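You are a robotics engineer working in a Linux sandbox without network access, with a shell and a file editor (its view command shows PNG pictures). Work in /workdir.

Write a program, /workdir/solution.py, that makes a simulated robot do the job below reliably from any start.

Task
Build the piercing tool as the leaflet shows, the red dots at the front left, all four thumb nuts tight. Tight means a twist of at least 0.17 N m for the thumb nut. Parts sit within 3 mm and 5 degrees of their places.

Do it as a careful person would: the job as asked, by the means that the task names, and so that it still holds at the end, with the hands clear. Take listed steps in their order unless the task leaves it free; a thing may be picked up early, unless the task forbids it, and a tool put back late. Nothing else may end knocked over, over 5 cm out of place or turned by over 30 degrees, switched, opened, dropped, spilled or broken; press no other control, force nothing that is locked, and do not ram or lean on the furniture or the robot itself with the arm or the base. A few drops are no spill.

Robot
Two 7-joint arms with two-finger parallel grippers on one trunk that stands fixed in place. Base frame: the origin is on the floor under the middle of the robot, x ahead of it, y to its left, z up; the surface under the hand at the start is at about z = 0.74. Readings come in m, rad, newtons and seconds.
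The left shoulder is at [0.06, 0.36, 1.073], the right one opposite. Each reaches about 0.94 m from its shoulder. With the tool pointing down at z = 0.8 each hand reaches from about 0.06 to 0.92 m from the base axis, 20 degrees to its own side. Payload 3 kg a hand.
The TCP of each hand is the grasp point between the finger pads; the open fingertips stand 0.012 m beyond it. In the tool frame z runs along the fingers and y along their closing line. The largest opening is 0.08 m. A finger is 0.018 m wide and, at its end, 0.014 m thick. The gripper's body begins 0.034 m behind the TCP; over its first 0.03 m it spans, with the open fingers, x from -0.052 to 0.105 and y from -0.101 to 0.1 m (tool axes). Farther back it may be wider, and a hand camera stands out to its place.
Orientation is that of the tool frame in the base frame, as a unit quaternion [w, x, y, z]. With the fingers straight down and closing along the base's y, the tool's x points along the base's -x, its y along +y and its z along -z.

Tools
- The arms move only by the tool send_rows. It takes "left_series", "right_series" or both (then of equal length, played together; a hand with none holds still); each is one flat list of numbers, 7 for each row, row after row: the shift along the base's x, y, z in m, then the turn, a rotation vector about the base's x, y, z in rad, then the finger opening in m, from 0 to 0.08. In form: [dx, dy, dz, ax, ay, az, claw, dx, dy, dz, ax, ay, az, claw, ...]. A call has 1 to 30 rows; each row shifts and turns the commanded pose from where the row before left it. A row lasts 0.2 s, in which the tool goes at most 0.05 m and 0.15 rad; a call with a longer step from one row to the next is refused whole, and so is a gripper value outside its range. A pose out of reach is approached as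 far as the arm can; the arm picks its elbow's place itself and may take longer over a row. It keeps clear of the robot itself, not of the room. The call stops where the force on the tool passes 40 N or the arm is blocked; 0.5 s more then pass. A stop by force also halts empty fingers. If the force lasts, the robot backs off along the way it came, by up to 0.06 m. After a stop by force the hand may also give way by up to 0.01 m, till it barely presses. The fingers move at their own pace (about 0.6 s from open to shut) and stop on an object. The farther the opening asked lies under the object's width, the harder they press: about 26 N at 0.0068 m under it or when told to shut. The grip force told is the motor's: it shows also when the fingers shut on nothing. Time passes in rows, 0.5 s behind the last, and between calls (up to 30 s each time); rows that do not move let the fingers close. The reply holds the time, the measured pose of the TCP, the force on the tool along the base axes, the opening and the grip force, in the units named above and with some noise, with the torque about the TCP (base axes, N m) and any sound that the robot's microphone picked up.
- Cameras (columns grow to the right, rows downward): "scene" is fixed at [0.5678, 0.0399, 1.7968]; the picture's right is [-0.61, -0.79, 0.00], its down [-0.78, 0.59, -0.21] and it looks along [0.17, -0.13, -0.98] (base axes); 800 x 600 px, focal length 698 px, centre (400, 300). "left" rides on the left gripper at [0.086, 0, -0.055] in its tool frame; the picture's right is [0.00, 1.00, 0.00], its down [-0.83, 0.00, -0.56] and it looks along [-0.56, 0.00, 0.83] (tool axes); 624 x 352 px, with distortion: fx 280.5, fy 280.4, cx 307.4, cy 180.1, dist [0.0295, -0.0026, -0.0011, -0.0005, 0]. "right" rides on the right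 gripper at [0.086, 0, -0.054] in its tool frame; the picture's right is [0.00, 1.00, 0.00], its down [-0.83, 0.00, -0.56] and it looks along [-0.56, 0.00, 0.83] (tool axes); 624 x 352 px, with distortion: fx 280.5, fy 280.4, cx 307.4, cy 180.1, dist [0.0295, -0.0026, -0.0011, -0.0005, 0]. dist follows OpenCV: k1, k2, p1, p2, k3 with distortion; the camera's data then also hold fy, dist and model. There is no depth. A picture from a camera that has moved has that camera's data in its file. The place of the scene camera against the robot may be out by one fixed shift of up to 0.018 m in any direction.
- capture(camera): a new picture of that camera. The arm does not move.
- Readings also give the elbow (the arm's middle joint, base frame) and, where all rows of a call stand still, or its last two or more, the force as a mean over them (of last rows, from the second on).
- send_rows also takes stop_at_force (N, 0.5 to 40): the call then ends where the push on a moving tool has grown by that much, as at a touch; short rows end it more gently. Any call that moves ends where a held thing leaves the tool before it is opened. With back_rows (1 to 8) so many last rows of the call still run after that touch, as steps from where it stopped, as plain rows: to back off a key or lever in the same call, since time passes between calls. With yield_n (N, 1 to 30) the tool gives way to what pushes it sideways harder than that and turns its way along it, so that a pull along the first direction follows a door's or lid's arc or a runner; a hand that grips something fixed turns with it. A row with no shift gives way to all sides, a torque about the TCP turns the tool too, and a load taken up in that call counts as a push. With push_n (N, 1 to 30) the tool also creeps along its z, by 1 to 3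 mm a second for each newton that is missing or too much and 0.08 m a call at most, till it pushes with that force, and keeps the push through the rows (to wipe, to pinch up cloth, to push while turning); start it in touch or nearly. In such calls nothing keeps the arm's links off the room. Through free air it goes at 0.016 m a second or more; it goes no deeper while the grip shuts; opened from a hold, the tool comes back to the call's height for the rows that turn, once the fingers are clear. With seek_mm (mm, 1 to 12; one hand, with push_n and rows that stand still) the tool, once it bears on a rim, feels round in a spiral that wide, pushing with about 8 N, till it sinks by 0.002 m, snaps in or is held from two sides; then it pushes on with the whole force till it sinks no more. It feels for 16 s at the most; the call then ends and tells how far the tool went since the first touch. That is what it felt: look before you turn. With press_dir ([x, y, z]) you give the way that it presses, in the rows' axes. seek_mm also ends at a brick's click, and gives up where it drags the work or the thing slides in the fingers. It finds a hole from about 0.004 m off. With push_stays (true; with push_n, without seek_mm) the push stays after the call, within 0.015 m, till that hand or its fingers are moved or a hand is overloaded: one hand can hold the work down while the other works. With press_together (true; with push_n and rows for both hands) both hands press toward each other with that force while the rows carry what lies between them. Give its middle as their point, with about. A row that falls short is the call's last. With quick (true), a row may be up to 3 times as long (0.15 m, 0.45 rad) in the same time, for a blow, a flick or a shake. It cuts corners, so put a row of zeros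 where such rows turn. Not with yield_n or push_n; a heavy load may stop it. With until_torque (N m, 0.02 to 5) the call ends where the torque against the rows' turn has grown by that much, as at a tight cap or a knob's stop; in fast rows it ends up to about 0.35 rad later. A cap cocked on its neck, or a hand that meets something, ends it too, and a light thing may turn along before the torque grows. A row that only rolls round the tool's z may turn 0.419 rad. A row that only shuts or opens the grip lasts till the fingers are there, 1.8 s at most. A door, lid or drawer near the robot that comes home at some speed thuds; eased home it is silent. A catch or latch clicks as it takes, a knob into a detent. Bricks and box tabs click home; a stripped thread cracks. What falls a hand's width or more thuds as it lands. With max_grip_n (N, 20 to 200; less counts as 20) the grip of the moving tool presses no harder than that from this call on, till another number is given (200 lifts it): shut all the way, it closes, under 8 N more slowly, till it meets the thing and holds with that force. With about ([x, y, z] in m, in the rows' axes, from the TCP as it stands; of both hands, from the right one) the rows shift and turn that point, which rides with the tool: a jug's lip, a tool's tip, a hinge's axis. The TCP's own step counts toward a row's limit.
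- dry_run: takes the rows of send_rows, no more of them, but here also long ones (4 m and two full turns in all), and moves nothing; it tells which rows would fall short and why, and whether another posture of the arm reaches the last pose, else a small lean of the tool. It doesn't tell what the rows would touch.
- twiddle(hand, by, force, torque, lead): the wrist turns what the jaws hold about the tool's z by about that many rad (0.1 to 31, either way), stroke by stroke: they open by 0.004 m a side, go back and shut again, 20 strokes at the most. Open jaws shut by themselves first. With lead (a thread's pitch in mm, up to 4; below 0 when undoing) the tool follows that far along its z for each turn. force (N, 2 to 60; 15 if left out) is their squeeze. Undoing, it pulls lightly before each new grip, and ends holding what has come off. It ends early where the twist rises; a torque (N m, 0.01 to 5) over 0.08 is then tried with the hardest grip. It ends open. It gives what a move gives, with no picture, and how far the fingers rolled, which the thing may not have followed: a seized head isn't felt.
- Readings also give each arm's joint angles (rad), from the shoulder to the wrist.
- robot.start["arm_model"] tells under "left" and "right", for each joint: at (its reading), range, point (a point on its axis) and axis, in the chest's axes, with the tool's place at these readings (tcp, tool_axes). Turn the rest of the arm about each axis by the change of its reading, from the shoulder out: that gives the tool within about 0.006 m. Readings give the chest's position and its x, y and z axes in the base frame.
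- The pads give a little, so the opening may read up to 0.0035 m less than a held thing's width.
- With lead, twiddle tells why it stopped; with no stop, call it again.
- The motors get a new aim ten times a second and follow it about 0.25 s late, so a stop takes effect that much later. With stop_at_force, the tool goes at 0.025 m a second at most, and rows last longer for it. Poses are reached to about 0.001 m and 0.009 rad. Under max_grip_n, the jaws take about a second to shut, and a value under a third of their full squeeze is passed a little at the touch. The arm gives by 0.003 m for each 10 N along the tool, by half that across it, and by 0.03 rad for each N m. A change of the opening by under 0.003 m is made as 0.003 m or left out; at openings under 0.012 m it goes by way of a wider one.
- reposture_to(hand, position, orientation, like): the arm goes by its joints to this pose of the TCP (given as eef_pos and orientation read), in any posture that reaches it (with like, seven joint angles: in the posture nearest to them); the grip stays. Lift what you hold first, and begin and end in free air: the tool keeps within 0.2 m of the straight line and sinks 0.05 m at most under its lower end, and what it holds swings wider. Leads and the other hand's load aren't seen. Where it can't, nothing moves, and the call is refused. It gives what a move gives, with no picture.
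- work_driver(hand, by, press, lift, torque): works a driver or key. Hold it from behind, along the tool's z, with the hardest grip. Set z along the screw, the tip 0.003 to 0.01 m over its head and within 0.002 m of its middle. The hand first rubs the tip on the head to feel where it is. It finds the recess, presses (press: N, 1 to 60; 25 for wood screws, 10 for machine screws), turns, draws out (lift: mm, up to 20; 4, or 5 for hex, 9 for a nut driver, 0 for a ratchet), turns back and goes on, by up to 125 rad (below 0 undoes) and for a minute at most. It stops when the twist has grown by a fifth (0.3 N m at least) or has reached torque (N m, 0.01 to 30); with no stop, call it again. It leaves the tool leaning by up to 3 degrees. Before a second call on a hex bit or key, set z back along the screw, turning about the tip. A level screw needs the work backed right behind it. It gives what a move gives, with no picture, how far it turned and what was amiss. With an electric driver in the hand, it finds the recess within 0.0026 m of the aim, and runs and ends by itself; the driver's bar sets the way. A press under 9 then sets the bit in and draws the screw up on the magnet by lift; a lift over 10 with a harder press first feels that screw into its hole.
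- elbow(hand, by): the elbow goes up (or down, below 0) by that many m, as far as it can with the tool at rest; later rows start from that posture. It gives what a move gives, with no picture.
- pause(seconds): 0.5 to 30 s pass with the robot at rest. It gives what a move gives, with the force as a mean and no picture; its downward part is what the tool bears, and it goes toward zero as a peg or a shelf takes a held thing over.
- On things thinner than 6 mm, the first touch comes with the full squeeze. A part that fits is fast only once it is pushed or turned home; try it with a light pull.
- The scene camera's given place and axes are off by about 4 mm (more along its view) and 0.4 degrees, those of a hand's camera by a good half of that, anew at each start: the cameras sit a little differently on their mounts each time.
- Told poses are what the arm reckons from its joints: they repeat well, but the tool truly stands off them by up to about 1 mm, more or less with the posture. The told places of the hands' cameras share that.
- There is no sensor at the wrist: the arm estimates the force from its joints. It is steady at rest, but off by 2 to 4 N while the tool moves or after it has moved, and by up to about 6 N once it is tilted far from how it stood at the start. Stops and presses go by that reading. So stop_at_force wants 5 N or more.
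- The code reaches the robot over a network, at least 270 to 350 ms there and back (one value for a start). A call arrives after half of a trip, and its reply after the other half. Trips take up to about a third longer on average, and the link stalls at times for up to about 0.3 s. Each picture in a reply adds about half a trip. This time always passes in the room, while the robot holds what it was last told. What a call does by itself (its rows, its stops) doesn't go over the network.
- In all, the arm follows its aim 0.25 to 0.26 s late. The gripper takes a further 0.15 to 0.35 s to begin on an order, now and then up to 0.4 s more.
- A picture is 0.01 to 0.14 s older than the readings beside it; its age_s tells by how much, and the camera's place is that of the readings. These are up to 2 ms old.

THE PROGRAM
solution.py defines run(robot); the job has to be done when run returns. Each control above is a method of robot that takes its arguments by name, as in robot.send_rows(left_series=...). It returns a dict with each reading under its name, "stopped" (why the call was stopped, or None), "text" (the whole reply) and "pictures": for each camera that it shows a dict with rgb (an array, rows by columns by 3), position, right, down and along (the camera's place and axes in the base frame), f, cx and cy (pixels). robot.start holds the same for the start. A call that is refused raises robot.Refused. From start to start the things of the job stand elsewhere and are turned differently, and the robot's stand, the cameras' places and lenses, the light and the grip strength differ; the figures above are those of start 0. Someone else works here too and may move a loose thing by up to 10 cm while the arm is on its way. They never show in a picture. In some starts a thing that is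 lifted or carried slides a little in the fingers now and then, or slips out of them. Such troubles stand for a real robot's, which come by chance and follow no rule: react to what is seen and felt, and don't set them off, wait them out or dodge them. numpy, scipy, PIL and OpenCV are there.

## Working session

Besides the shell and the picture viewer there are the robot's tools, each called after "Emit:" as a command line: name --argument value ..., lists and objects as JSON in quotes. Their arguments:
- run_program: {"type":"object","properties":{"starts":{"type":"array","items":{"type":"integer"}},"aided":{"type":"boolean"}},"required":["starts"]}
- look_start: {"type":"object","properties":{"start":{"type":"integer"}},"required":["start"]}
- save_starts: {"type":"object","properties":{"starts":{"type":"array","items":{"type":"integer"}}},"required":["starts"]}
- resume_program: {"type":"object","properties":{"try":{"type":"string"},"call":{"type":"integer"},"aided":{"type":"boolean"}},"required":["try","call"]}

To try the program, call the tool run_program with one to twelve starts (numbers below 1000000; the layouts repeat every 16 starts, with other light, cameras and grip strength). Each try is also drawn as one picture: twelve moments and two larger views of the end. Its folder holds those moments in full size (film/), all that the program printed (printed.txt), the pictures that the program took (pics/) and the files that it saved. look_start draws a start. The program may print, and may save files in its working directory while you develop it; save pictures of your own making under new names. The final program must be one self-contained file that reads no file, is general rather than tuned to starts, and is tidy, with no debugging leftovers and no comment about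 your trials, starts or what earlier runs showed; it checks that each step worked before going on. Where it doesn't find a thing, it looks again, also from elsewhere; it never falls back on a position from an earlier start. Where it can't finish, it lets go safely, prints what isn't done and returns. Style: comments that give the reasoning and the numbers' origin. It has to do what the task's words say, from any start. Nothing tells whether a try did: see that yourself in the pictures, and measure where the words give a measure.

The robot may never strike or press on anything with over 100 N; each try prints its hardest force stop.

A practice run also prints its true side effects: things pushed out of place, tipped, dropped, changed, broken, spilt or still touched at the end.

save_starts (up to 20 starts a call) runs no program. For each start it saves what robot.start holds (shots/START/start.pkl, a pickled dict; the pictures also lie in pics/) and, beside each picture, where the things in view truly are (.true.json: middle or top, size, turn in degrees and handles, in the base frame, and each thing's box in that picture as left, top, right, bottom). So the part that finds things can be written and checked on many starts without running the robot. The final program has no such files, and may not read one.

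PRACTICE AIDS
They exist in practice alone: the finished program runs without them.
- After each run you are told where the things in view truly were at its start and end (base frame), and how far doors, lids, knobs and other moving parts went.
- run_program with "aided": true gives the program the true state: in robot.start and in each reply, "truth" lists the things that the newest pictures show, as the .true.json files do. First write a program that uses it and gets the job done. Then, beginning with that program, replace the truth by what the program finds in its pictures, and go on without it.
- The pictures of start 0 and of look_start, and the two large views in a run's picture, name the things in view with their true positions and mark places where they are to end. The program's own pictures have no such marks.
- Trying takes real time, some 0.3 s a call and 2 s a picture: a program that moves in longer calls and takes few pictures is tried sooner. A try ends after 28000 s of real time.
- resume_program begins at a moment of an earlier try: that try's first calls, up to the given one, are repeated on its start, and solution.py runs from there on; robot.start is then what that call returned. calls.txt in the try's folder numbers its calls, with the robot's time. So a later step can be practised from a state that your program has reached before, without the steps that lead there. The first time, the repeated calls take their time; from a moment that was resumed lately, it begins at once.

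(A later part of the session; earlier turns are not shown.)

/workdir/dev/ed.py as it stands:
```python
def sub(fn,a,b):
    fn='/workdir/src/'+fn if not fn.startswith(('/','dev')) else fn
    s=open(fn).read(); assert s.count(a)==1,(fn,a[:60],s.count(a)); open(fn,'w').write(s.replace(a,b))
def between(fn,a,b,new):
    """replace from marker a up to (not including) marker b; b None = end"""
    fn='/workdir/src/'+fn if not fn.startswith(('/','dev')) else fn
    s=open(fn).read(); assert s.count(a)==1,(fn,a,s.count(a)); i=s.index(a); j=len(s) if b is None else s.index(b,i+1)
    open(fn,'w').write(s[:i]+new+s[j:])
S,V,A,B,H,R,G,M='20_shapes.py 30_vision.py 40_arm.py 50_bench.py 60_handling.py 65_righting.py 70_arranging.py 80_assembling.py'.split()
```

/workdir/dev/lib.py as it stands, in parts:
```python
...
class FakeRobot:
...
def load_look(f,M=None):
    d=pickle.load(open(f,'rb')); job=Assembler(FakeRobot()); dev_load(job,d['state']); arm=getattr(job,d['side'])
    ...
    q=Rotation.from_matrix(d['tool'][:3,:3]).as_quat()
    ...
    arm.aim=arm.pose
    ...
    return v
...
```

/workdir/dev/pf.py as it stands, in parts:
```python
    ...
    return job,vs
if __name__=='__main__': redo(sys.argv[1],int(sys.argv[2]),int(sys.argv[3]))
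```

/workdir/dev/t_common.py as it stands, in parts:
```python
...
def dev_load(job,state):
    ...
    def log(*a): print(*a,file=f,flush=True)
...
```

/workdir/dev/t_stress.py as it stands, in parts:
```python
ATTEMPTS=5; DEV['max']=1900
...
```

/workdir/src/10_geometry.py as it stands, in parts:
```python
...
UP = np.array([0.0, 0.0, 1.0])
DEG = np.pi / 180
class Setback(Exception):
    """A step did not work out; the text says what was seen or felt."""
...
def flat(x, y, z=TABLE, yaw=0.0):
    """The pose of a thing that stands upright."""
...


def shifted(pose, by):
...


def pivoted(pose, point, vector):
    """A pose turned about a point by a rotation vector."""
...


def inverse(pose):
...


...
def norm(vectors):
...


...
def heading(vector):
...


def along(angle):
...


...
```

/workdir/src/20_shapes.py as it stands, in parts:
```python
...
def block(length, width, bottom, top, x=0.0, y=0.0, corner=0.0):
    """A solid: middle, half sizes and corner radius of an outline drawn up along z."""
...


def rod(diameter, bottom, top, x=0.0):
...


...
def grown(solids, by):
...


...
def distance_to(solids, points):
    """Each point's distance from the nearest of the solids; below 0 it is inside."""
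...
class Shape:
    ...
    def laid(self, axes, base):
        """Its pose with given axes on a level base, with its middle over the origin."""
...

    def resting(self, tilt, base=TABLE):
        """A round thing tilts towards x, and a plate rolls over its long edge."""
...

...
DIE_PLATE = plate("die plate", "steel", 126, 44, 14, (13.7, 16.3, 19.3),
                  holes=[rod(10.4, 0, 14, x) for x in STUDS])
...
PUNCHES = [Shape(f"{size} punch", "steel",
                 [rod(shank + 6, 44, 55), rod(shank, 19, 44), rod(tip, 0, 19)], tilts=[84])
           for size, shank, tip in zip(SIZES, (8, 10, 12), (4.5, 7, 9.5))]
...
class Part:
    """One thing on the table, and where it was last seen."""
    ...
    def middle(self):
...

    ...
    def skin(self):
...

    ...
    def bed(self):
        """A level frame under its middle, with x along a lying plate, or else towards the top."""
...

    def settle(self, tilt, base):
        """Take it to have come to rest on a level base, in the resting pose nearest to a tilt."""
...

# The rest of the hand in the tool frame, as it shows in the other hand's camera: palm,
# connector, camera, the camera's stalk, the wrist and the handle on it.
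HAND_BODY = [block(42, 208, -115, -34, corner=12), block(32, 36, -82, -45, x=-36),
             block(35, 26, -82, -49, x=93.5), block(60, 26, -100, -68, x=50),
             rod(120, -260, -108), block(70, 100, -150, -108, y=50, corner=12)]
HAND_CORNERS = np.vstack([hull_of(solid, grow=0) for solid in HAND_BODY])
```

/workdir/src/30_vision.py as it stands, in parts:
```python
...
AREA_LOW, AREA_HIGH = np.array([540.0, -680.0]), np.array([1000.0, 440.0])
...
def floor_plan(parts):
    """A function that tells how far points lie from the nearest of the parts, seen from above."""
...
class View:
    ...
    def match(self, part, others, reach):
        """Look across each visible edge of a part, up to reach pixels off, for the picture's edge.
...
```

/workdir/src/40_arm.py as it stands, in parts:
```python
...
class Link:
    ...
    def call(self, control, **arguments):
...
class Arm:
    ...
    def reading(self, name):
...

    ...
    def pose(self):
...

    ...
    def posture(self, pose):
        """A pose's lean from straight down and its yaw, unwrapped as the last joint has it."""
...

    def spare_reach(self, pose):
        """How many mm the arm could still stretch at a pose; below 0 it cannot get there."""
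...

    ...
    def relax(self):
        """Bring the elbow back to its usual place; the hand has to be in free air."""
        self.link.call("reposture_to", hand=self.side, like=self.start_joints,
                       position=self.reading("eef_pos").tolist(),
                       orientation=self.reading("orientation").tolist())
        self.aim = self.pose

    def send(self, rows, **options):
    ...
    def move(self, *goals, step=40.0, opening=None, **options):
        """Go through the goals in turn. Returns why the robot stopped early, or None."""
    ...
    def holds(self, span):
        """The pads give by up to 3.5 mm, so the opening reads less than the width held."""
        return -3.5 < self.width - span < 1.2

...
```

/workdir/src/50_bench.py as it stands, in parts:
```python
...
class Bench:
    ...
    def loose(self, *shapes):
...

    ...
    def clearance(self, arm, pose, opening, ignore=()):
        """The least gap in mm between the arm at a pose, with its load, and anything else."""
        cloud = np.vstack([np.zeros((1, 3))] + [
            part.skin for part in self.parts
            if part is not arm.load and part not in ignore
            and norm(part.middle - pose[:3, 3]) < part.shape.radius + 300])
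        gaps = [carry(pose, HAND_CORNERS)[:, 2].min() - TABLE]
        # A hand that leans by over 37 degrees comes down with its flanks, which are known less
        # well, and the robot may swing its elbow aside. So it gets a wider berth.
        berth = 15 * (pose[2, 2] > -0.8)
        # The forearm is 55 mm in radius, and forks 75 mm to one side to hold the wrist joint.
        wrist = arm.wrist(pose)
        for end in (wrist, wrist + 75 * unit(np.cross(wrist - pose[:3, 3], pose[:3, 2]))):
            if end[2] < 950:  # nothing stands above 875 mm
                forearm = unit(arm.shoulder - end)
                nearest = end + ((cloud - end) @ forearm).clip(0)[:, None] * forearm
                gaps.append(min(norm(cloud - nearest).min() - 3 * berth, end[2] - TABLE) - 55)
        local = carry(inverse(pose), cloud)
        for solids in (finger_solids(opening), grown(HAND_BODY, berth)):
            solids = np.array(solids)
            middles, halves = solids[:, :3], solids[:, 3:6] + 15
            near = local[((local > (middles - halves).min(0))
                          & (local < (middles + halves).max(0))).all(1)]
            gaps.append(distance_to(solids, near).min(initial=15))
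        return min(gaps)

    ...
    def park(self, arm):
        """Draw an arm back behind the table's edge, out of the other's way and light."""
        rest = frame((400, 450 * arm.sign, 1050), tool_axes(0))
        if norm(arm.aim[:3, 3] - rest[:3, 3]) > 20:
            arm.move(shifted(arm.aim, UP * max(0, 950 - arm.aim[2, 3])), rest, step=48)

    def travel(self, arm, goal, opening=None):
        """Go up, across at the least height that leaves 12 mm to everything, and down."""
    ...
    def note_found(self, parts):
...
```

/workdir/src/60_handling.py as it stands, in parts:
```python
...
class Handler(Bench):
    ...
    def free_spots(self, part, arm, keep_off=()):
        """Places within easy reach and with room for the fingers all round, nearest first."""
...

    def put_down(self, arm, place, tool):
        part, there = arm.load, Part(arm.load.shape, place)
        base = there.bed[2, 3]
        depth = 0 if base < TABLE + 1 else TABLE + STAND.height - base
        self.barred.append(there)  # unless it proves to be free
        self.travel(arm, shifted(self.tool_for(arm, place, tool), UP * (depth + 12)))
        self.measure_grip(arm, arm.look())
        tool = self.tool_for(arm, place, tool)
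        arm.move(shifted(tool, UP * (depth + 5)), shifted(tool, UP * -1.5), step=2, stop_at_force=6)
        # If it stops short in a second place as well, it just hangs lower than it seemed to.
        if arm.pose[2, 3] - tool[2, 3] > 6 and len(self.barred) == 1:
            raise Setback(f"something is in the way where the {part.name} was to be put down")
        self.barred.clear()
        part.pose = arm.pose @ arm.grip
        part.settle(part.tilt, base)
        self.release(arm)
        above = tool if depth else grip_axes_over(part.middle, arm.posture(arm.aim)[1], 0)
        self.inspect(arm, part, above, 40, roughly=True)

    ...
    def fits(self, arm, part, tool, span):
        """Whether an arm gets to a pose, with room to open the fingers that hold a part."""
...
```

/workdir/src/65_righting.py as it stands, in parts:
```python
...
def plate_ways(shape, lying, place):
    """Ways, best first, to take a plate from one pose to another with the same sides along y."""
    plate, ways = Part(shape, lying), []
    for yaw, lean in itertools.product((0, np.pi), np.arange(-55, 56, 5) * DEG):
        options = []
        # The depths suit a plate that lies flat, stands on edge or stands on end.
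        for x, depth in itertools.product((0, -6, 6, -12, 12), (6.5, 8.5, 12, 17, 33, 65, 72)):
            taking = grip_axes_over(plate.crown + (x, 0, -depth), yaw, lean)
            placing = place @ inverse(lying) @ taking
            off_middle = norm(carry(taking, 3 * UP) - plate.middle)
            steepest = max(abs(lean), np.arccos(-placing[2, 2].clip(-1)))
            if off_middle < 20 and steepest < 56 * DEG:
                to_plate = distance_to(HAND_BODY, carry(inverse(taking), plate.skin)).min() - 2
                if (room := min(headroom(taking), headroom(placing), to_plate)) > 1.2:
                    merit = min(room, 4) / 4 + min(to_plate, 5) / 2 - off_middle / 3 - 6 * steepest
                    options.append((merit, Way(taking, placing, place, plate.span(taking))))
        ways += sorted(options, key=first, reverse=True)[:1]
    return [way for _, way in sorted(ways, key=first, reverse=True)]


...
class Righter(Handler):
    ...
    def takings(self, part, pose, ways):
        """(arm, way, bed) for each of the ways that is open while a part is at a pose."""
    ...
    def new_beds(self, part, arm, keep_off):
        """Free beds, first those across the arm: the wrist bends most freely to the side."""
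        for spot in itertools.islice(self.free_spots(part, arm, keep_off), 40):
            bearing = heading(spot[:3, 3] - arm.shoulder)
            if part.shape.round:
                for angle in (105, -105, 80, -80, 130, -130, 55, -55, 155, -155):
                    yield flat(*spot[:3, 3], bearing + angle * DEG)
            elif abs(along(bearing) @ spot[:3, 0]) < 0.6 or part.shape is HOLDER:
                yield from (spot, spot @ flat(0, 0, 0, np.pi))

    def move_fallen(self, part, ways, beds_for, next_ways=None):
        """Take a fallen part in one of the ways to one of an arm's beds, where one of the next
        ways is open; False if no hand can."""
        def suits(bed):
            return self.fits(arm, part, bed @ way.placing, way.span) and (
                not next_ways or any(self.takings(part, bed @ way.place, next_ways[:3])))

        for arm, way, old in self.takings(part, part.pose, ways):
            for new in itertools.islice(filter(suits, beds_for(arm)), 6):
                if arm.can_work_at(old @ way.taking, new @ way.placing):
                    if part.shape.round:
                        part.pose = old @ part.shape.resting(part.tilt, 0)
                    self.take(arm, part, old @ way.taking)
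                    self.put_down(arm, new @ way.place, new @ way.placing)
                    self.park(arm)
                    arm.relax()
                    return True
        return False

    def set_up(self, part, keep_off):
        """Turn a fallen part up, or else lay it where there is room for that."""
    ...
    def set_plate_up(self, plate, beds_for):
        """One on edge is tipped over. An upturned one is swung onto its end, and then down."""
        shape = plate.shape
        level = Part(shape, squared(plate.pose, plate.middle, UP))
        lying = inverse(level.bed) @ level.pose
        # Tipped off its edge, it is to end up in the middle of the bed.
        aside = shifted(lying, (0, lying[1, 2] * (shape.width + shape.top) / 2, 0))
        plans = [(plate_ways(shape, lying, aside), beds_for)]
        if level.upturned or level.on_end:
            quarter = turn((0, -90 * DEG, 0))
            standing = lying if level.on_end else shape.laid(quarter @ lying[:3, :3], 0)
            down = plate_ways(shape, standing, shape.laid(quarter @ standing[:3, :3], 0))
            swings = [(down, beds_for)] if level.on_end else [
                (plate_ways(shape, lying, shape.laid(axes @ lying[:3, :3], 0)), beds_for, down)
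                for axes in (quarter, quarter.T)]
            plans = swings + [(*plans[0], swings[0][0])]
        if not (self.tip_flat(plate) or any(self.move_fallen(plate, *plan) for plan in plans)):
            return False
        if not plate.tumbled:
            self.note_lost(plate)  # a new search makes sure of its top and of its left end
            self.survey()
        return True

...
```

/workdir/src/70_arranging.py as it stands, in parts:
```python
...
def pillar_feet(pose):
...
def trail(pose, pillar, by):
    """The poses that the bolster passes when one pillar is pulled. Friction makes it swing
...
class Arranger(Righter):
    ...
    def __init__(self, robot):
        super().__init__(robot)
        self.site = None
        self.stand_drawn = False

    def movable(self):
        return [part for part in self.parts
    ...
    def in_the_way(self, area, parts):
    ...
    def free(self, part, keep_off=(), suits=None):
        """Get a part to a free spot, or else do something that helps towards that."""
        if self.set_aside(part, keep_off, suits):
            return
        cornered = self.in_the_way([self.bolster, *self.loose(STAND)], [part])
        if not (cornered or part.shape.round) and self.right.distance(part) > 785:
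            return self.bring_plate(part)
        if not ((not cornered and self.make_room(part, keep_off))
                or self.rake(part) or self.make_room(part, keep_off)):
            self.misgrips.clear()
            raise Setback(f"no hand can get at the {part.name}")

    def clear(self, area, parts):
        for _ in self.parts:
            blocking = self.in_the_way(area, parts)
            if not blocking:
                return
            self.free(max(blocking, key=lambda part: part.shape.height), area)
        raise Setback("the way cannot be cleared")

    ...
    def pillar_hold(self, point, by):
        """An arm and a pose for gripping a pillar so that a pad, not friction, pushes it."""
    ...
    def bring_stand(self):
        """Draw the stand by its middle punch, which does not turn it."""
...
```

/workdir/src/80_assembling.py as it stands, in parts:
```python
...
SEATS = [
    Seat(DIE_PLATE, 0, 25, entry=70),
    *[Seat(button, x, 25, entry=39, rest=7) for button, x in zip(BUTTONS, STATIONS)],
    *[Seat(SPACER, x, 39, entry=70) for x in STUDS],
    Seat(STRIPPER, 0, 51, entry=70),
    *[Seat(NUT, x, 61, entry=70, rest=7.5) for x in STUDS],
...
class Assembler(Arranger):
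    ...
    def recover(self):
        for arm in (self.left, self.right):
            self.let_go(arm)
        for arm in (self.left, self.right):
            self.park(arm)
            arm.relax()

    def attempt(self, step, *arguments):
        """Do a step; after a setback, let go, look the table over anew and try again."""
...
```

```bash
cd /workdir && grep -E "^[0-9]+ [0-9.]+ [a-z_]+ r " runs/068_start141/trace.txt | awk '($1>1330 && $1<1475)||($1>1575&&$1<1620)' | grep -v capture | sed -E 's/^([0-9]+) [0-9.]+ ([a-z_]+) r ([0-9]+).*-> (\[[^]]*\]).* J (\[[^]]*\])(.*)/\1 \2 \3 \4 \5 \6/; s/ +/ /g' | cut -c1-150 | awk 'NR>12'; grep "^1453 " runs/068_start141/trace.txt | cut -c150-600
```

```text
1361 send_rows 13 [707.5 -27.7 812.2] [-2.1 -1.2 2.3 1.3 0.7 1.1 -1.4] stopped in row 10 (right hand): the force on the tool changed by as much as was
1362 send_rows 1 [707.2 -28.2 805.5] [-2.1 -1.2 2.3 1.3 0.8 1.1 -1.4] stopped in row 1 (right hand): it sank and bears again, or is held from two side
1363 send_rows 1 [707.2 -28.2 805.7] [-2.1 -1.2 2.3 1.3 0.8 1.1 -1.4] 
1364 send_rows 4 [707.4 -27.8 830.5] [-2.1 -1.1 2.3 1.3 0.7 1.1 -1.4] 
1366 send_rows 1 [707.2 -28.1 832.5] [-2.1 -1.1 2.3 1.3 0.7 1.1 -1.4] 
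1367 send_rows 13 [634.7 -55.4 832.9] [-2.1 -0.8 2.5 1.8 0.6 0.8 -3. ] 
1368 send_rows 4 [634.6 -55.5 785.1] [-2.1 -0.8 2.6 1.8 0.7 0.7 -3. ] 
1370 send_rows 1 [634.3 -55.5 784.3] [-2.1 -0.8 2.6 1.8 0.7 0.7 -3. ] 
1371 send_rows 9 [634.4 -55.1 754.7] [-2.1 -0.9 2.6 1.7 0.7 0.7 -3.1] 
1372 send_rows 1 [634.4 -55.4 754.4] [-2.1 -0.9 2.6 1.7 0.7 0.7 -3.1] 
1373 send_rows 3 [634.2 -55.2 769.6] [-2.1 -0.9 2.5 1.7 0.7 0.7 -3.1] 
1374 send_rows 4 [634.8 -55.5 852.7] [-2. -0.8 2.4 1.8 0.6 0.9 -3. ] 
1375 send_rows 5 [707.5 24.3 853. ] [-2.1 -1.1 2.4 1.2 0.7 1.1 -2.3] 
1376 send_rows 2 [706.8 24.2 832.8] [-2.1 -1.1 2.4 1.2 0.7 1.1 -2.3] 
1378 send_rows 1 [707.1 23.9 831.4] [-2.1 -1.1 2.4 1.2 0.7 1.1 -2.3] 
1379 send_rows 1 [706.9 22.7 827.6] [-2.1 -1.1 2.4 1.2 0.7 1.1 -2.3] 
1380 send_rows 1 [706.9 23.7 826.7] [-2.1 -1.1 2.4 1.2 0.7 1.1 -2.3] 
1381 send_rows 4 [706.4 23.7 823.1] [-2.1 -1.1 2.4 1.2 0.7 1.1 -2.3] stopped in row 4 (right hand): the force on the tool changed by as much as was as
1382 send_rows 1 [706.4 23.7 823.1] [-2.1 -1.1 2.4 1.2 0.7 1.1 -2.3] 
1383 send_rows 28 [706.5 23.9 822.3] [-2.1 -1.1 2.4 1.2 0.8 1.1 -2.3] 
1384 send_rows 1 [706.4 23.8 822.2] [-2.1 -1.1 2.4 1.2 0.8 1.1 -2.3] 
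1385 send_rows 4 [706.5 23.8 847.2] [-2.1 -1.1 2.4 1.2 0.8 1.1 -2.3] 
1387 send_rows 2 [706.3 24. 872.8] [-2.1 -1.1 2.3 1.2 0.7 1.2 -2.3] 
1388 send_rows 12 [ 610.7 -121.5 872.7] [-1.7 -0.8 2. 2. 1. 1. -1.2] 
1389 send_rows 8 [ 610.8 -122.4 784.4] [-1.8 -1. 2.2 1.9 1.1 0.9 -1.3] 
1391 send_rows 1 [ 610.7 -122.2 784.6] [-1.8 -1. 2.2 1.9 1.1 0.9 -1.3] 
1392 send_rows 9 [ 610.6 -121.3 754.7] [-1.9 -1. 2.2 1.9 1.1 0.8 -1.3] 
1393 send_rows 1 [ 609.2 -121.1 754.5] [-1.9 -1. 2.2 1.9 1.1 0.8 -1.3] 
1394 send_rows 1 [ 609.4 -120.5 754.7] [-1.9 -1. 2.2 1.9 1.1 0.8 -1.3] 
1395 send_rows 3 [ 609. -120.7 770.1] [-1.8 -1. 2.2 1.9 1.1 0.9 -1.3] 
1396 send_rows 5 [ 609.1 -120.9 873. ] [-1.7 -0.8 2. 2. 0.9 1. -1.2] 
1397 send_rows 12 [707.7 -79.5 873.2] [-2.1 -0.9 2.3 1.5 0.7 1. -2.5] 
1398 send_rows 4 [707.7 -79.8 833.1] [-2.1 -1. 2.4 1.5 0.8 1. -2.5] 
1400 send_rows 1 [707.8 -79.8 830.8] [-2.1 -1. 2.4 1.5 0.8 1. -2.5] 
1401 send_rows 1 [706.7 -79.6 827. ] [-2.1 -1. 2.4 1.5 0.8 1. -2.5] 
1402 send_rows 4 [706.8 -79.3 824.4] [-2.1 -1. 2.4 1.5 0.8 1. -2.5] stopped in row 4 (right hand): the force on the tool changed by as much as was ask
1403 send_rows 1 [706.7 -79.3 824.2] [-2.1 -1. 2.4 1.5 0.8 0.9 -2.5] stopped in row 1 (right hand): it sank and bears again, or is held from two sides
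1404 send_rows 1 [706.7 -79.3 824.2] [-2.1 -1. 2.4 1.5 0.8 0.9 -2.5] 
1405 send_rows 28 [706.8 -79.5 823.3] [-2.1 -1. 2.3 1.5 0.8 1. -2.5] 
1406 send_rows 1 [706.7 -79.3 823.6] [-2.1 -1. 2.3 1.5 0.8 1. -2.5] 
1407 send_rows 4 [706.3 -79.9 847.7] [-2.1 -1. 2.3 1.5 0.8 1. -2.5] 
1409 send_rows 23 [ 400.4 -449.3 1050.4] [-1.3 -1. 0.9 2.6 0.7 1.3 -0.9] 
1452 send_rows 25 [ 675.3 -473.3 822.7] [-2.9 -0.7 2.7 1.9 0.5 0.7 -3.6] 
1453 send_rows 4 [ 675.7 -471.9 813.3] [-2.9 -0.7 2.7 1.9 0.5 0.7 -3.6] {'right hand out of reach, approached as far as the arm can': 'row 2 (row 2: j
1456 send_rows 1 [ 675.8 -472. 813.4] [-2.9 -0.7 2.7 1.9 0.5 0.7 -3.6] 
1457 send_rows 11 [ 675.2 -472.5 900.3] [-2.7 -0.6 2.4 1.9 0.4 0.8 -3.6] 
1459 send_rows 27 [ 400.2 -449.3 1051.2] [-2.5 0.9 2.3 2.7 -0.6 1.2 0.3] 
1460 reposture_to 1 [ 399.7 -449.8 1051.7] [-0.3 -0.6 0.1 2.7 0. 1. -0.3] 
1461 send_rows 10 [ 654.8 -109.7 960.8] [ 0. 0.5 0.4 1.6 -0.1 1.2 0.5] 
1463 send_rows 8 [732.6 -41.1 941.2] [ 0.2 0.8 0.2 1.2 -0. 1.2 1.4] 
1465 send_rows 7 [ 779.2 -330.2 940. ] [-0.1 0.7 0.1 1.4 0.1 1.1 1.3] 
1466 send_rows 1 [ 778.9 -334.1 941. ] [-0.1 0.7 0.1 1.4 0.1 1.1 1.3] 
1468 send_rows 5 [ 739.7 -536.4 941.5] [-0.3 0.6 0. 1.5 0.2 1.1 1.2] 
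1470 send_rows 1 [ 739.7 -536.2 961.6] [-0.3 0.6 0.1 1.5 0.1 1.1 1.2] 
1471 send_rows 13 [ 655.3 -521.1 961.2] [-0.5 0.4 0.2 1.8 -0.1 1.1 -0.2] 
1473 send_rows 5 [ 655.2 -330.3 961.1] [-0.2 0.4 0.3 1.9 -0.1 1.1 0.1] 
1577 send_rows 11 [ 775.5 -597.9 926.5] [-2.9 -1.1 2.1 1.1 0.7 1.3 -1.7] 
1579 send_rows 6 [ 763.8 -363.6 915.3] [-2.4 -1. 2.1 1.4 0.7 1.2 -1.6] 
1581 send_rows 1 [ 763.5 -363.1 929.4] [-2.4 -1. 2.1 1.4 0.7 1.2 -1.6] 
1582 send_rows 10 [ 686.9 -452. 930.3] [-2.3 -0.6 2.2 2. 0.6 0.6 -3. ] 
1584 send_rows 1 [ 686.8 -451.8 932.1] [-2.3 -0.6 2.2 2. 0.6 0.6 -3. ] 
1585 send_rows 6 [ 798.8 -217. 931.9] [-2.2 -0.9 2.3 1.6 0.6 0.7 -2.7] 
1587 send_rows 22 [ 401.6 -450.1 1051. ] [-1.3 -1. 0.9 2.6 0.8 1.3 -0.9] 
1612 send_rows 25 [ 677.2 -474.5 823.4] [-2.9 -0.7 2.7 1.9 0.5 0.7 -3.6] 
1613 send_rows 4 [ 677.4 -472.6 805.3] [-2.9 -0.7 2.7 1.9 0.5 0.7 -3.6] {'right hand out of reach, approached as far as the arm can': 'row 3 (row 3: j
1616 send_rows 1 [ 677.4 -472.6 805.2] [-2.9 -0.7 2.7 1.9 0.5 0.7 -3.6] 
1617 send_rows 12 [ 677.1 -472.4 900.5] [-2.7 -0.6 2.4 1.9 0.5 0.8 -3.6] 
1619 send_rows 27 [ 399.6 -450. 1050.2] [-2.5 0.9 2.3 2.7 -0.6 1.2 0.3] 
.9  0.5  0.7 -3.6]  {'right hand out of reach, approached as far as the arm can': 'row 2 (row 2: joint 1, 7 at its end (1 is at the shoulder); short by 0.011 m and 0.017 rad)'}
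```

```bash
cd /workdir && cat > dev/fl.py <<'E'
import re,sys,glob,numpy as np
for f in sorted(sum([glob.glob(f'/workdir/runs/{p}*/trace.txt') for p in sys.argv[1:]],[])):
    last={}; out=[]
    for l in open(f):
        m=re.match(r'(\d+) \S+ (\w+) ([lr]) .*-> \[([^]]*)\].* J \[([^]]*)\]',l)
        if not m: continue
        J=np.array(m.group(5).split(),float); p=np.array(m.group(4).split(),float); s=m.group(3)
        if s in last and abs(J[2])>1.6 and abs(last[s][0][2])<=1.6: out.append('%s%s x%d>%d J3 %.1f'%(m.group(1),s,last[s][1][0],p[0],last[s][0][2]))
        last[s]=J,p
    if out: print(f.split('/')[3],'; '.join(out[:7]))
E
python3 dev/fl.py 059 060 068
```

```text
059_start112 516r x398>588 J3 0.7; 807r x697>399 J3 1.0
059_start113 611r x704>400 J3 0.9; 670r x701>400 J3 1.1; 845r x704>399 J3 1.3
059_start114 751r x714>399 J3 0.9; 808r x765>400 J3 0.9; 1092r x713>399 J3 1.0
059_start116 320l x739>400 J3 1.0; 642r x675>398 J3 1.1; 724r x673>399 J3 1.0; 899r x675>399 J3 1.3
059_start118 572l x400>741 J3 0.8; 631l x399>876 J3 0.9
059_start119 976r x398>618 J3 0.5; 999l x400>586 J3 0.6
059_start120 130r x399>733 J3 0.8
059_start121 201r x694>398 J3 0.9; 307r x696>400 J3 0.8; 587r x696>400 J3 1.2; 669r x697>400 J3 1.2; 842r x696>399 J3 1.4
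060_start122 200l x400>667 J3 0.8; 276l x398>882 J3 0.8; 346l x401>612 J3 1.0; 944r x693>399 J3 1.0; 1045l x795>400 J3 1.2; 1046r x401>655 J3 0.7; 1197l x795>399 J3 1.2
060_start123 290l x398>802 J3 0.8; 582l x400>603 J3 0.7; 643l x398>869 J3 0.9
060_start125 190r x610>400 J3 0.8
060_start126 145r x400>740 J3 0.8; 583r x703>400 J3 0.9; 758r x705>400 J3 1.2
060_start127 789l x796>401 J3 1.0
060_start128 155r x399>775 J3 0.8; 179r x399>736 J3 0.9; 384r x398>748 J3 0.9; 549r x398>765 J3 0.9
068_start138 743r x696>400 J3 1.0; 826r x696>399 J3 1.0; 907r x660>399 J3 1.3; 1049l x795>400 J3 0.9
068_start139 191r x791>398 J3 0.9; 241r x748>400 J3 0.9; 1064r x694>399 J3 1.0; 1124r x695>400 J3 1.1; 1204r x666>400 J3 1.3; 1260r x398>762 J3 0.8; 1500r x668>399 J3 1.0
068_start141 260l x400>748 J3 0.7; 926r x398>807 J3 0.6; 1001l x795>400 J3 1.2; 1274r x791>399 J3 1.0; 1275l x399>632 J3 0.7; 1325l x398>630 J3 0.8; 1347r x401>769 J3 0.9
068_start143 1058l x399>672 J3 0.7
068_start144 152r x399>778 J3 0.8; 176r x399>735 J3 0.9; 491r x737>399 J3 1.1; 720l x400>624 J3 0.8; 850r x400>655 J3 0.7; 876l x400>654 J3 0.8; 1003r x401>655 J3 0.7
068_start146 440l x810>400 J3 1.2; 588l x630>401 J3 1.1; 1072r x798>399 J3 0.8; 1121l x795>401 J3 1.1; 1141r x710>398 J3 0.9; 1199l x713>400 J3 0.9; 1218r x692>399 J3 1.1
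```

```bash
cd /workdir && cat > /tmp/e.py <<'E'
exec(open('/workdir/dev/ed.py').read())
sub(B,'''rest, step=48)
''','''rest, step=48)
        arm.relax()
''')
sub(A,'''        """Bring the elbow back to its usual place; the hand has to be in free air."""
        self.link.call("reposture_to", hand=self.side, like=self.start_joints,
                       position=self.reading("eef_pos").tolist(),
                       orientation=self.reading("orientation").tolist())
        self.aim = self.pose
''','''        """Bring the elbow back to its usual place; the hand has to be in free air. An upper arm
        that is rolled by half a radian may flip the shoulder over when the arm reaches out."""
        if abs(self.reading("joint angles")[2]) > 0.3:
            self.link.call("reposture_to", hand=self.side, like=self.start_joints,
                           position=self.reading("eef_pos").tolist(),
                           orientation=self.reading("orientation").tolist())
            self.aim = self.pose
''')
sub(R,'''                    arm.relax()
''','')
sub(M,'''            arm.relax()
''','')
E
python3 /tmp/e.py; grep -E "^(38[3-7]) " runs/068_start147/trace.txt | sed -E 's/ -> .* J \[[^]]*\]//' | cut -c1-260;  grep -E "^(44[5-9]|45[0-2]) " runs/068_start141/trace.txt | sed -E 's/ -> .* J \[[^]]*\]//' | cut -c1-260; cat > /tmp/t.py <<'E'
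exec(open('/workdir/dev/lib.py').read())
Arm.can_work_at=lambda *a: True
for f in ('068_start147/look_0406','068_start141/look_0472'):
    v=load_look(f'/workdir/runs/{f}.pkl'); job=v.job; p=job.loose(DIE_PLATE)[0]; arm=job.right
    def mf(part,ways,beds_for,next_ways=None):
        t=time.time(); tk=list(job.takings(part,part.pose,ways)); print('ways',[(round(np.arcsin(w.taking[2,0])/DEG),round(np.arcsin(w.placing[2,0])/DEG)) for w in ways],'takings',len(tk))
        for a,w,old in tk[:3]:
            beds=list(beds_for(a)); fit_=[b for b in beds if job.fits(a,part,b@w.placing,w.span)]
            nx=[b for b in fit_ if not next_ways or any(job.takings(part,b@w.place,next_ways[:3]))]
            print('  ',a.side,len(beds),sum(a.spare_reach(b@w.placing)>7 for b in beds),len(fit_),len(nx),[(*b[:2,3].astype(int).tolist(),round(heading(b[:3,0])/DEG)) for b in nx[:5]])
        return False
    job.move_fallen=mf; job.set_up(p,())
    sp=list(job.free_spots(p,arm)); print(len(sp),[(*b[:2,3].astype(int).tolist(),round(heading(b[:3,0])/DEG)) for b in sp[:45]])
E
python3 /tmp/t.py
```

```text
383 733.1 dry_run r 5 [ 410.04  173.93 -241.91] 80.0   {'every row is in reach': ''}
384 733.1 dry_run r 5 [ 410.04  173.93 -241.91] 80.0   {'every row is in reach': ''}
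385 733.1 dry_run r 5 [ 410.87  179.88 -244.9 ] 80.0   {'every row is in reach': ''}
386 733.1 dry_run r 5 [ 410.06  173.96 -241.91] 80.0   {'every row is in reach': ''}
387 733.1 dry_run r 8 [ 410.9  179.9 -244.9] 80.0   {'every row is in reach': ''}
445 896.1 reposture_to r 1 [0. 0. 0.] 0.0 {'like': [0.094, 0.017, 0.044, 2.122, -0.002, 1.002, 0.138], 'position': [0.3986, -0.45, 1.05], 'orientation': [0.0, 0.001, 1.0, 0.0]}  
446 896.1 dry_run r 5 [ 407.81  232.29 -191.25] 80.0   {'every row is in reach': ''}
447 896.1 dry_run r 5 [ 407.81  232.29 -191.25] 80.0   {'every row is in reach': ''}
448 896.1 dry_run r 5 [ 407.81  232.29 -184.12] 80.0   {'every row is in reach': ''}
449 896.1 dry_run r 5 [ 407.81  232.29 -184.12] 80.0   {'every row is in reach': ''}
450 896.1 dry_run r 5 [ 411.59  214.7  -191.25] 80.0   {'every row is in reach': ''}
451 896.1 dry_run r 5 [ 408.97  231.13 -191.25] 80.0   {'every row is in reach': ''}
452 896.1 dry_run r 8 [ 412.76  213.53 -191.25] 80.0   {'every row is in reach': ''}
ways [(45, -45), (40, -50), (35, -55), (50, -40), (55, -35)] takings 2
   right 38 23 12 0 []
   right 38 23 12 0 []
ways [(45, -45), (40, -50), (35, -55), (50, -40), (55, -35)] takings 0
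ways [(0, 0), (0, 0), (5, 5), (-5, -5), (-5, -5), (5, 5), (10, 10), (-10, -10), (-10, -10), (10, 10), (15, 15), (-15, -15), (-15, -15), (15, 15), (20, 20), (-20, -20), (-20, -20), (20, 20), (25, 25), (-25, -25), (-25, -25), (25, 25), (30, 30), (30, 30), (-30, -30), (-30, -30), (35, 35), (35, 35), (40, 40), (40, 40), (45, 45), (45, 45), (50, 50), (50, 50), (55, 55), (55, 55)] takings 50
   right 38 31 30 18 [(810, -270, -98), (810, -300, -98), (810, -270, 112), (810, -240, 112), (820, -300, 112)]
   right 38 31 30 18 [(810, -270, -98), (810, -300, -98), (810, -270, 112), (810, -240, 112), (820, -300, 112)]
   right 38 31 30 16 [(810, -270, -98), (810, -300, -98), (810, -270, 112), (810, -240, 112), (820, -300, 112)]
76 [(810, -270, -98), (810, -240, -98), (810, -300, -98), (810, -270, -68), (810, -210, -98), (810, -240, -68), (820, -300, -68), (820, -330, -98), (810, -250, -38), (800, -180, -98), (800, -190, -128), (820, -330, -128), (790, -330, -98), (820, -300, -128), (820, -330, -68), (800, -200, -158), (810, -230, 172), (810, -230, -8), (810, -220, -38), (780, -230, 172), (780, -230, -8), (820, -380, 172), (820, -380, -8), (790, -580, -98), (760, -580, -98), (730, -580, -98), (790, -570, -128), (800, -540, -158), (790, -580, -68), (760, -580, -128), (760, -580, -68), (770, -550, -158), (700, -580, -98), (730, -580, -128), (730, -580, -68), (700, -580, -128), (740, -560, -158), (790, -570, -158), (790, -570, -38), (760, -570, -38), (710, -560, -158), (670, -580, -128), (800, -550, 172), (800, -550, -8), (700, -580, -68)]
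ways [(-45, 45), (-50, 40), (-55, 35), (-40, 50)] takings 4
   right 18 4 0 0 []
   right 18 4 0 0 []
   right 18 4 0 0 []
ways [(45, 45), (45, 45), (50, 50), (-50, -50), (-50, -50), (50, 50), (55, 55), (55, 55), (35, 35), (35, 35), (40, 40), (40, 40), (-55, -55), (-55, -55), (-45, -45), (-45, -45), (-35, -35), (-35, -35), (30, 30), (30, 30), (-40, -40), (-40, -40), (-30, -30), (-30, -30)] takings 34
   right 18 6 4 3 [(810, -230, 102), (810, -260, 102), (810, -260, -78)]
   right 18 6 4 3 [(810, -230, 102), (810, -260, 102), (810, -260, -78)]
   right 18 11 5 3 [(810, -230, 102), (810, -260, 102), (810, -260, -78)]
47 [(810, -230, 102), (810, -220, 72), (810, -260, 132), (810, -260, 102), (800, -190, 72), (820, -290, 132), (810, -220, 42), (810, -260, 162), (810, -230, 12), (810, -230, -168), (810, -230, 132), (780, -220, 72), (770, -240, 12), (770, -240, -168), (810, -230, 162), (780, -210, 42), (780, -260, 162), (800, -190, 42), (730, -250, 12), (730, -250, -168), (790, -570, 162), (790, -570, 42), (760, -570, 162), (800, -550, 12), (800, -550, -168), (730, -580, 162), (770, -560, 12), (770, -560, -168), (700, -580, 162), (670, -580, 162), (740, -570, 12), (740, -570, -168), (790, -580, 12), (790, -580, -168), (710, -570, 12), (710, -570, -168), (790, -580, 132), (760, -580, 42), (680, -570, 12), (680, -570, -168), (650, -570, 12), (650, -570, -168), (730, -580, 42), (760, -580, 132), (700, -580, 42)]
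```

```bash
cd /workdir && cat > /tmp/e.py <<'E'
exec(open('/workdir/dev/ed.py').read())
between(R,'''        for spot in itertools.islice(self.free_spots(part, arm, keep_off), 40):''','''    def move_fallen''','''        spots = self.free_spots(part, arm, keep_off)
        for spot in itertools.islice(spots, 40 if part.shape.round else 150):
            bearing = heading(spot[:3, 3] - arm.shoulder)
            if part.shape.round:
                for angle in (105, -105, 80, -80, 130, -130, 55, -55, 155, -155):
                    yield flat(*spot[:3, 3], bearing + angle * DEG)
            else:
                yield from (spot, spot @ flat(0, 0, 0, np.pi))

''')
sub(R,'''        """Free beds, first those across the arm: the wrist bends most freely to the side."""''','''        """Free beds. A round part's lie across the arm: the wrist bends most freely sideways."""''')
between(R,'''            swings = [(down, beds_for)] if level.on_end''','''        if not (self.tip_flat''','''            swings = down if level.on_end else [
                way for axes in (quarter, quarter.T)
                for way in plate_ways(shape, lying, shape.laid(axes @ lying[:3, :3], 0))]
            plans = [(swings, beds_for), (*plans[0], swings)]
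            if level.upturned:
                plans.insert(0, (swings, beds_for, down))
''')
sub(A,'''        """The pads give by up to 3.5 mm, so the opening reads less than the width held."""
        return -3.5 < self.width - span < 1.2''','''        """The pads give by up to 3.5 mm. A plate that leant may be held across its corners."""
        return -3.5 < self.width - span < max(1.2, 0.06 * span)''')
sub(B,'''leans by over 37 degrees''','''leans by over 43 degrees''')
sub(B,'''(pose[2, 2] > -0.8)''','''(-pose[2, 2] < np.cos(43 * DEG))''')
sub(G,'''        self.stand_drawn = False
''','''        self.stand_drawn = False
        self.stuck = set()  # what no hand could get at in the present step
''')
sub(G,'''            self.misgrips.clear()
            raise Setback(f"no hand can get at''','''            self.misgrips.clear()
            self.stuck.add(part)
            raise Setback(f"no hand can get at''')
sub(G,'''        for _ in self.parts:
            blocking = self.in_the_way(area, parts)
''','''        """Take parts off an area. One that is stuck stays: what corners it is about to move."""
        for _ in self.parts:
            blocking = self.in_the_way(area, [part for part in parts if part not in self.stuck])
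''')
sub(M,'''        self.misgrips.clear()
''','''        self.misgrips.clear()
        self.stuck.clear()
''')
E
python3 /tmp/e.py; cat > /tmp/t.py <<'E'
exec(open('/workdir/dev/lib.py').read())
Arm.can_work_at=lambda *a: True
class Done(Exception): pass
def say(name):
    def f(self,arm,a,b,*c):
        print('  ',name,arm.side,getattr(a,'name',''),b[:3,3].round(),'lean',round(norm(arm.posture(b)[0])/DEG),'yaw',round(arm.posture(b)[1]/DEG),c)
        if name!='take': raise Done
    return f
for n in ('take','put_down','grasp','drag'): setattr(Assembler,n,say(n))
for f,what in (('068_start147/look_0406',lambda j:j.set_up(j.loose(DIE_PLATE)[0],())),('068_start141/look_0472',lambda j:j.set_up(j.loose(DIE_PLATE)[0],())),('068_start140/look_0292',lambda j:j.bring_stand())):
    v=load_look(f'/workdir/runs/{f}.pkl'); t=time.time(); print(f)
    try: print(what(v.job))
    except (Done,Setback) as e: print(repr(e),round(time.time()-t))
E
python3 /tmp/t.py
```

```text
068_start147/look_0406
   take right die plate [ 810. -270.  757.] lean 40 yaw -98 ()
   put_down right  [ 632. -574.  803.] lean 50 yaw -38 ()
Done() 1
068_start141/look_0472
   take right die plate [ 812. -236.  809.] lean 45 yaw -78 ()
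   put_down right  [ 811. -236.  809.] lean 45 yaw -78 ()
Done() 1
068_start140/look_0292
   grasp left small punch [924. 138. 802.] lean 42 yaw -190 ()
Done() 0
```

```bash
cd /workdir && cat > /tmp/e.py <<'E'
exec(open('/workdir/dev/ed.py').read())
sub(B,'''        # A hand that leans by over 43 degrees comes down with its flanks, which are known less
        # well, and the robot may swing its elbow aside. So it gets a wider berth.
''','''        # A steeply leaning hand brings the wrist low, whose flanks are known less well, and the
        # robot may swing its elbow aside. So wrist and forearm then get a wider berth.
''')
sub(B,'grown(HAND_BODY, berth))','[*PALM, *grown(WRIST, berth)])')
between(S,'# The rest of the hand in the tool','HAND_CORNERS =','''# The rest of the hand in the tool frame, as it shows in the other hand's camera: the palm with
# connector, camera and the camera's stalk, and the wrist with the handle on it.
PALM = [block(42, 208, -115, -34, corner=12), block(32, 36, -82, -45, x=-36),
        block(35, 26, -82, -49, x=93.5), block(60, 26, -100, -68, x=50)]
WRIST = [rod(120, -260, -108), block(70, 100, -150, -108, y=50, corner=12)]
''')
sub(S,'for solid in HAND_BODY]','for solid in PALM + WRIST]')
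sub(R,'distance_to(HAND_BODY,','distance_to(PALM,')
E
python3 /tmp/e.py; grep -n HAND_BODY src/*.py; python3 /tmp/t.py
```

```text
068_start147/look_0406
   take right die plate [ 810. -270.  757.] lean 40 yaw -98 ()
   put_down right  [ 791. -320.  803.] lean 50 yaw -98 ()
Done() 1
068_start141/look_0472
   take right die plate [ 808. -219.  809.] lean 45 yaw -78 ()
   put_down right  [ 804. -258.  759.] lean 45 yaw 162 ()
Done() 0
068_start140/look_0292
   grasp left small punch [924. 138. 802.] lean 42 yaw -190 ()
Done() 0
```

```bash
cd /workdir && grep -h "does not show where" runs/04[1489]*/printed.txt runs/05[39]*/printed.txt runs/06[048]*/printed.txt | sed 's/ setback: the//; s/ does not show.*//' | sort -n | tr '\n' ';'; cat > dev/fz.py <<'E'
# kinematic fuzz of the planner: fz.py seed0 count mode
exec(open('/workdir/dev/lib.py').read())
Arm.can_work_at=lambda *a: True
for n in 'move rise set_fingers settle relax'.split(): setattr(Arm,n,lambda *a,**k: None)
LAY={}
for d in sorted(glob.glob('/workdir/runs/059*')+glob.glob('/workdir/runs/060*')):
    LAY[int(d.split('start')[1])%16]=open(sorted(glob.glob(d+'/state_0*.pkl'))[0],'rb').read()
class Sim(Assembler):
    def say(s,*a): s.log.append(' '.join(str(x) for x in a))
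    def travel(s,*a,**k): pass
    park=check=inspect=travel
    def recover(s):
        s.left.load=s.right.load=None
    def survey(s): s.note_found(list(s.missing))
    def check_ends(s,b): s.strays.discard(b); return True
    def okay(s,part,pose,gap):
        t=Part(part.shape,pose); o=[p for p in s.parts if p is not part]
        return floor_plan(o)(t.skin).min()>gap and t.skin[:,0].min()>550 and t.skin[:,0].max()<985 and norm(t.middle[:2])<960 and AREA_LOW[1]+10<t.skin[:,1].min()
    def disturb(s,part):
        s.n+=1; r=s.rng
        if s.n==s.at:
            for _ in range(200):
                if s.mode=='move':
                    pose=pivoted(part.pose,part.middle,UP*r.uniform(-.4,.4)); pose=shifted(pose,r.uniform(40,100)*along(r.uniform(0,7))); gap=5
                else:
                    c=part.middle+(s.bolster.middle-part.middle)*r.uniform(0,1)+r.normal(0,25,3)
                    tilt=r.choice(part.shape.tilts[(part.shape in PUNCHES):])
                    pose=flat(*c[:2],0,r.uniform(0,7) if part.shape.round else heading(part.pose[:3,0])+r.normal(0,.4))@part.shape.resting(tilt); gap=0.5
                if s.okay(part,pose,gap):
                    part.pose=pose; s.say('MOVED',part.name,part.middle[:2].round(),round(part.tilt/DEG)); raise Setback('moved')
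    def take(s,arm,part,tool):
        s.disturb(part); arm.load=part; arm.grip=inverse(tool)@part.pose; s.acts+=1
    def grasp(s,*a): s.say('stand')
    def put_down(s,arm,place,tool):
        p=arm.load; p.pose=place; p.settle(p.tilt,Part(p.shape,place).bed[2,3]); arm.load=None; s.say('put',p.name,p.middle[:2].round(),round(p.tilt/DEG))
    def drag(s,arm,part,tool,by):
        s.disturb(part); s.acts+=1
        if arm.spare_reach(tool)<0: raise Setback('drag out of reach '+part.name)
        g=s.clearance(arm,tool,0,[part])
        if g<0: s.say('COLLISION in drag',round(g)); s.bad=True
        part.pose=shifted(part.pose,by); s.say('drag',part.name,part.middle[:2].round())
    def pull_pillar(s,pillar,by):
        s.pillar_hold(pillar_feet(s.bolster.pose)[pillar]+72*UP,by); s.bolster.pose=trail(s.bolster.pose,pillar,by)[-1]
    def seated_already(s,seat): return None
    def press_home(s,seat): pass
    tighten=press_home
    def aim_load(s,arm,seat,tool): return tool
    def lower(s,arm,seat,tool): return True
    def release(s,arm): arm.load=None
    def confirm(s,*a): return True
Arm.loaded=True; Arm.ratchet=lambda *a: None; ATTEMPTS=4
import builtins
def one(seed,mode):
    s=Sim(FakeRobot()); dev_load(s,LAY[seed%16]); s.first_places=[Part(p.shape,p.pose) for p in s.parts]; s.log=[]; s.rng=np.random.default_rng(seed); s.n=s.acts=0; s.mode=mode; s.bad=False
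    s.at=s.rng.integers(1,5) if mode=='move' and s.rng.random()<.6 else s.rng.integers(1,23)
    globals()['print']=lambda *a: s.say(*a) if 'moved' not in a[0] else None; t=time.time(); ok=True
    try:
        s.attempt(s.bring_bolster); s.attempt(s.bring_stand)
        for seat in SEATS: s.attempt(s.install,seat)
    except Setback: ok=False
    odd=not ok or s.bad or s.acts>34 or any('setback' in l for l in s.log)
    if odd or len(sys.argv)>4: builtins.print(seed,'ok' if ok else 'FAIL',s.acts,round(time.time()-t),'|'.join([l for l in s.log if len(sys.argv)>4 or l[0] in 'MC' or 'setback' in l][:40]),flush=True)
    return s
if __name__=='__main__':
    for seed in range(int(sys.argv[1]),int(sys.argv[1])+int(sys.argv[2])): one(seed,sys.argv[3])
    builtins.print('end')
E
OMP_NUM_THREADS=1 timeout 500 python3 dev/fz.py 0 3 move v
```

```text
DROP medium die button 62 150 thumb nut;DROP small die button 297 small die button;DROP stripper plate 212 DROP die plate 305 DROP spacer 583 663 spacer;setback: the die plate;setback: the large die button;setback: the large die button;setback: the large die button;setback: the medium die button;setback: the medium die button;setback: the medium die button;setback: the medium die button;setback: the medium die button;setback: the small die button;setback: the small die button;setback: the small die button;setback: the small die button;setback: the small punch;setback: the small punch;setback: the small punch;setback: the small punch;setback: the small punch;setback: the stripper plate;setback: the thumb nut;setback: the thumb nut;setback: the thumb nut;58 medium die button;59 medium die button;79 medium die button;80 medium die button;99 thumb nut;120 thumb nut;168 spacer;188 DROP stripper plate 188 247 die plate;195 die plate;211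 DROP stripper plate 211 303 DROP die plate 303 554 large die button;275 medium die button;294 medium die button;315 medium die button;345 medium die button;462 thumb nut;744 die plate;757 thumb nut;837 thumb nut;917 thumb nut;0 ok 23 12 put medium die button [780. 160.] 0|put thumb nut [600.  10.] 0|put thumb nut [ 600. -150.] 0|put thumb nut [ 700. -210.] 0|drag die plate [ 828. -277.]|MOVED stripper plate [ 783. -393.] 0
1 ok 23 11 put medium die button [740. 160.] 0|put thumb nut [ 590. -150.] 0|put thumb nut [610. -20.] 0|MOVED spacer [639. 149.] 0|put small die button [790. 250.] 0|stand|drag die plate [ 817. -207.]
2 ok 27 12 MOVED medium die button [738.  29.] 0|put medium die button [630.  50.] 0|put large die button [730. 200.] 0|put small die button [770. 170.] 0|put thumb nut [620. -90.] 0|put spacer [610. 100.] 0|put spacer [610. 160.] 0|put stripper plate [ 780. -230.] 0|drag die plate [ 831. -328.]|put punch holder [ 760. -510.] 0
end
```

```bash
cd /workdir && export OMP_NUM_THREADS=1 OPENBLAS_NUM_THREADS=1; (python3 dev/fz.py 3 200 move > /tmp/fz_move.txt 2>&1 & python3 dev/fz.py 1000 160 drop > /tmp/fz_drop.txt 2>&1; wait); cut -c1-330 /tmp/fz_move.txt /tmp/fz_drop.txt
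```

```text
Still running in the background as job /tmp/bash_jobs.1000/fbbbc40648b5 (pid 6801).
```

```bash
sleep 570; cut -c1-330 /tmp/fz_move.txt /tmp/fz_drop.txt
```

```text
64 FAIL 18 49 MOVED medium punch [913. 111.] 0|setback: no hand can get at the medium punch|setback: no hand can get at the medium punch|setback: no hand can get at the medium punch
92 FAIL 21 44 MOVED medium punch [939. 113.] 0|setback: no hand can get at the medium punch|setback: no hand can get at the medium punch|setback: no hand can get at the medium punch
96 FAIL 17 50 MOVED small punch [925. 142.] 0|setback: no hand can get at the small punch|setback: no hand can get at the small punch|setback: no hand can get at the small punch
108 FAIL 21 41 MOVED medium punch [950.  96.] 0|setback: no hand can get at the medium punch|setback: no hand can get at the medium punch|setback: no hand can get at the medium punch
129 ok 23 17 MOVED medium die button [840. -41.] 0|setback: no hand can get at the medium die button
1017 FAIL 21 23 MOVED small punch [795.   3.] 84|setback: no hand can get at the small punch|setback: no hand can get at the small punch|setback: no hand can get at the small punch
1022 FAIL 19 21 MOVED medium punch [779.  17.] 84|setback: no hand can get at the medium punch|setback: no hand can get at the medium punch|setback: no hand can get at the medium punch
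1041 FAIL 19 23 MOVED medium punch [809.  23.] 84|setback: no hand can get at the medium punch|setback: no hand can get at the medium punch|setback: no hand can get at the medium punch
1042 FAIL 66 26 MOVED thumb nut [644.  19.] 50|setback: no hand can bring the upper right thumb nut to its seat|setback: no hand can bring the upper right thumb nut to its seat|setback: no hand can bring the upper right thumb nut to its seat|setback: no hand can bring the upper right thumb nut to its seat
1061 FAIL 21 28 MOVED small punch [798.   2.] 84|setback: no hand can get at the small punch|setback: no hand can get at the small punch|setback: no hand can get at the small punch
1062 FAIL 18 15 MOVED small punch [841.  79.] 84|setback: no hand can get at the small punch|setback: no hand can get at the small punch|setback: no hand can get at the small punch
1072 FAIL 17 27 MOVED small punch [777.  71.] 84|setback: no hand can get at the small punch|setback: no hand can get at the small punch|setback: no hand can get at the small punch
1080 FAIL 64 27 MOVED thumb nut [645. -80.] 50|setback: no hand can bring the upper right thumb nut to its seat|setback: no hand can bring the upper right thumb nut to its seat|setback: no hand can bring the upper right thumb nut to its seat|setback: no hand can bring the upper right thumb nut to its seat
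1092 FAIL 21 22 MOVED medium punch [771. -57.] 84|setback: no hand can get at the medium punch|setback: no hand can get at the medium punch|setback: no hand can get at the medium punch
1104 FAIL 19 19 MOVED large punch [799.  63.] 84|setback: no hand can get at the large punch|setback: no hand can get at the large punch|setback: no hand can get at the large punch
1118 FAIL 20 27 MOVED large punch [776.  74.] 84|setback: no hand can get at the large punch|setback: no hand can get at the large punch|setback: no hand can get at the large punch
```

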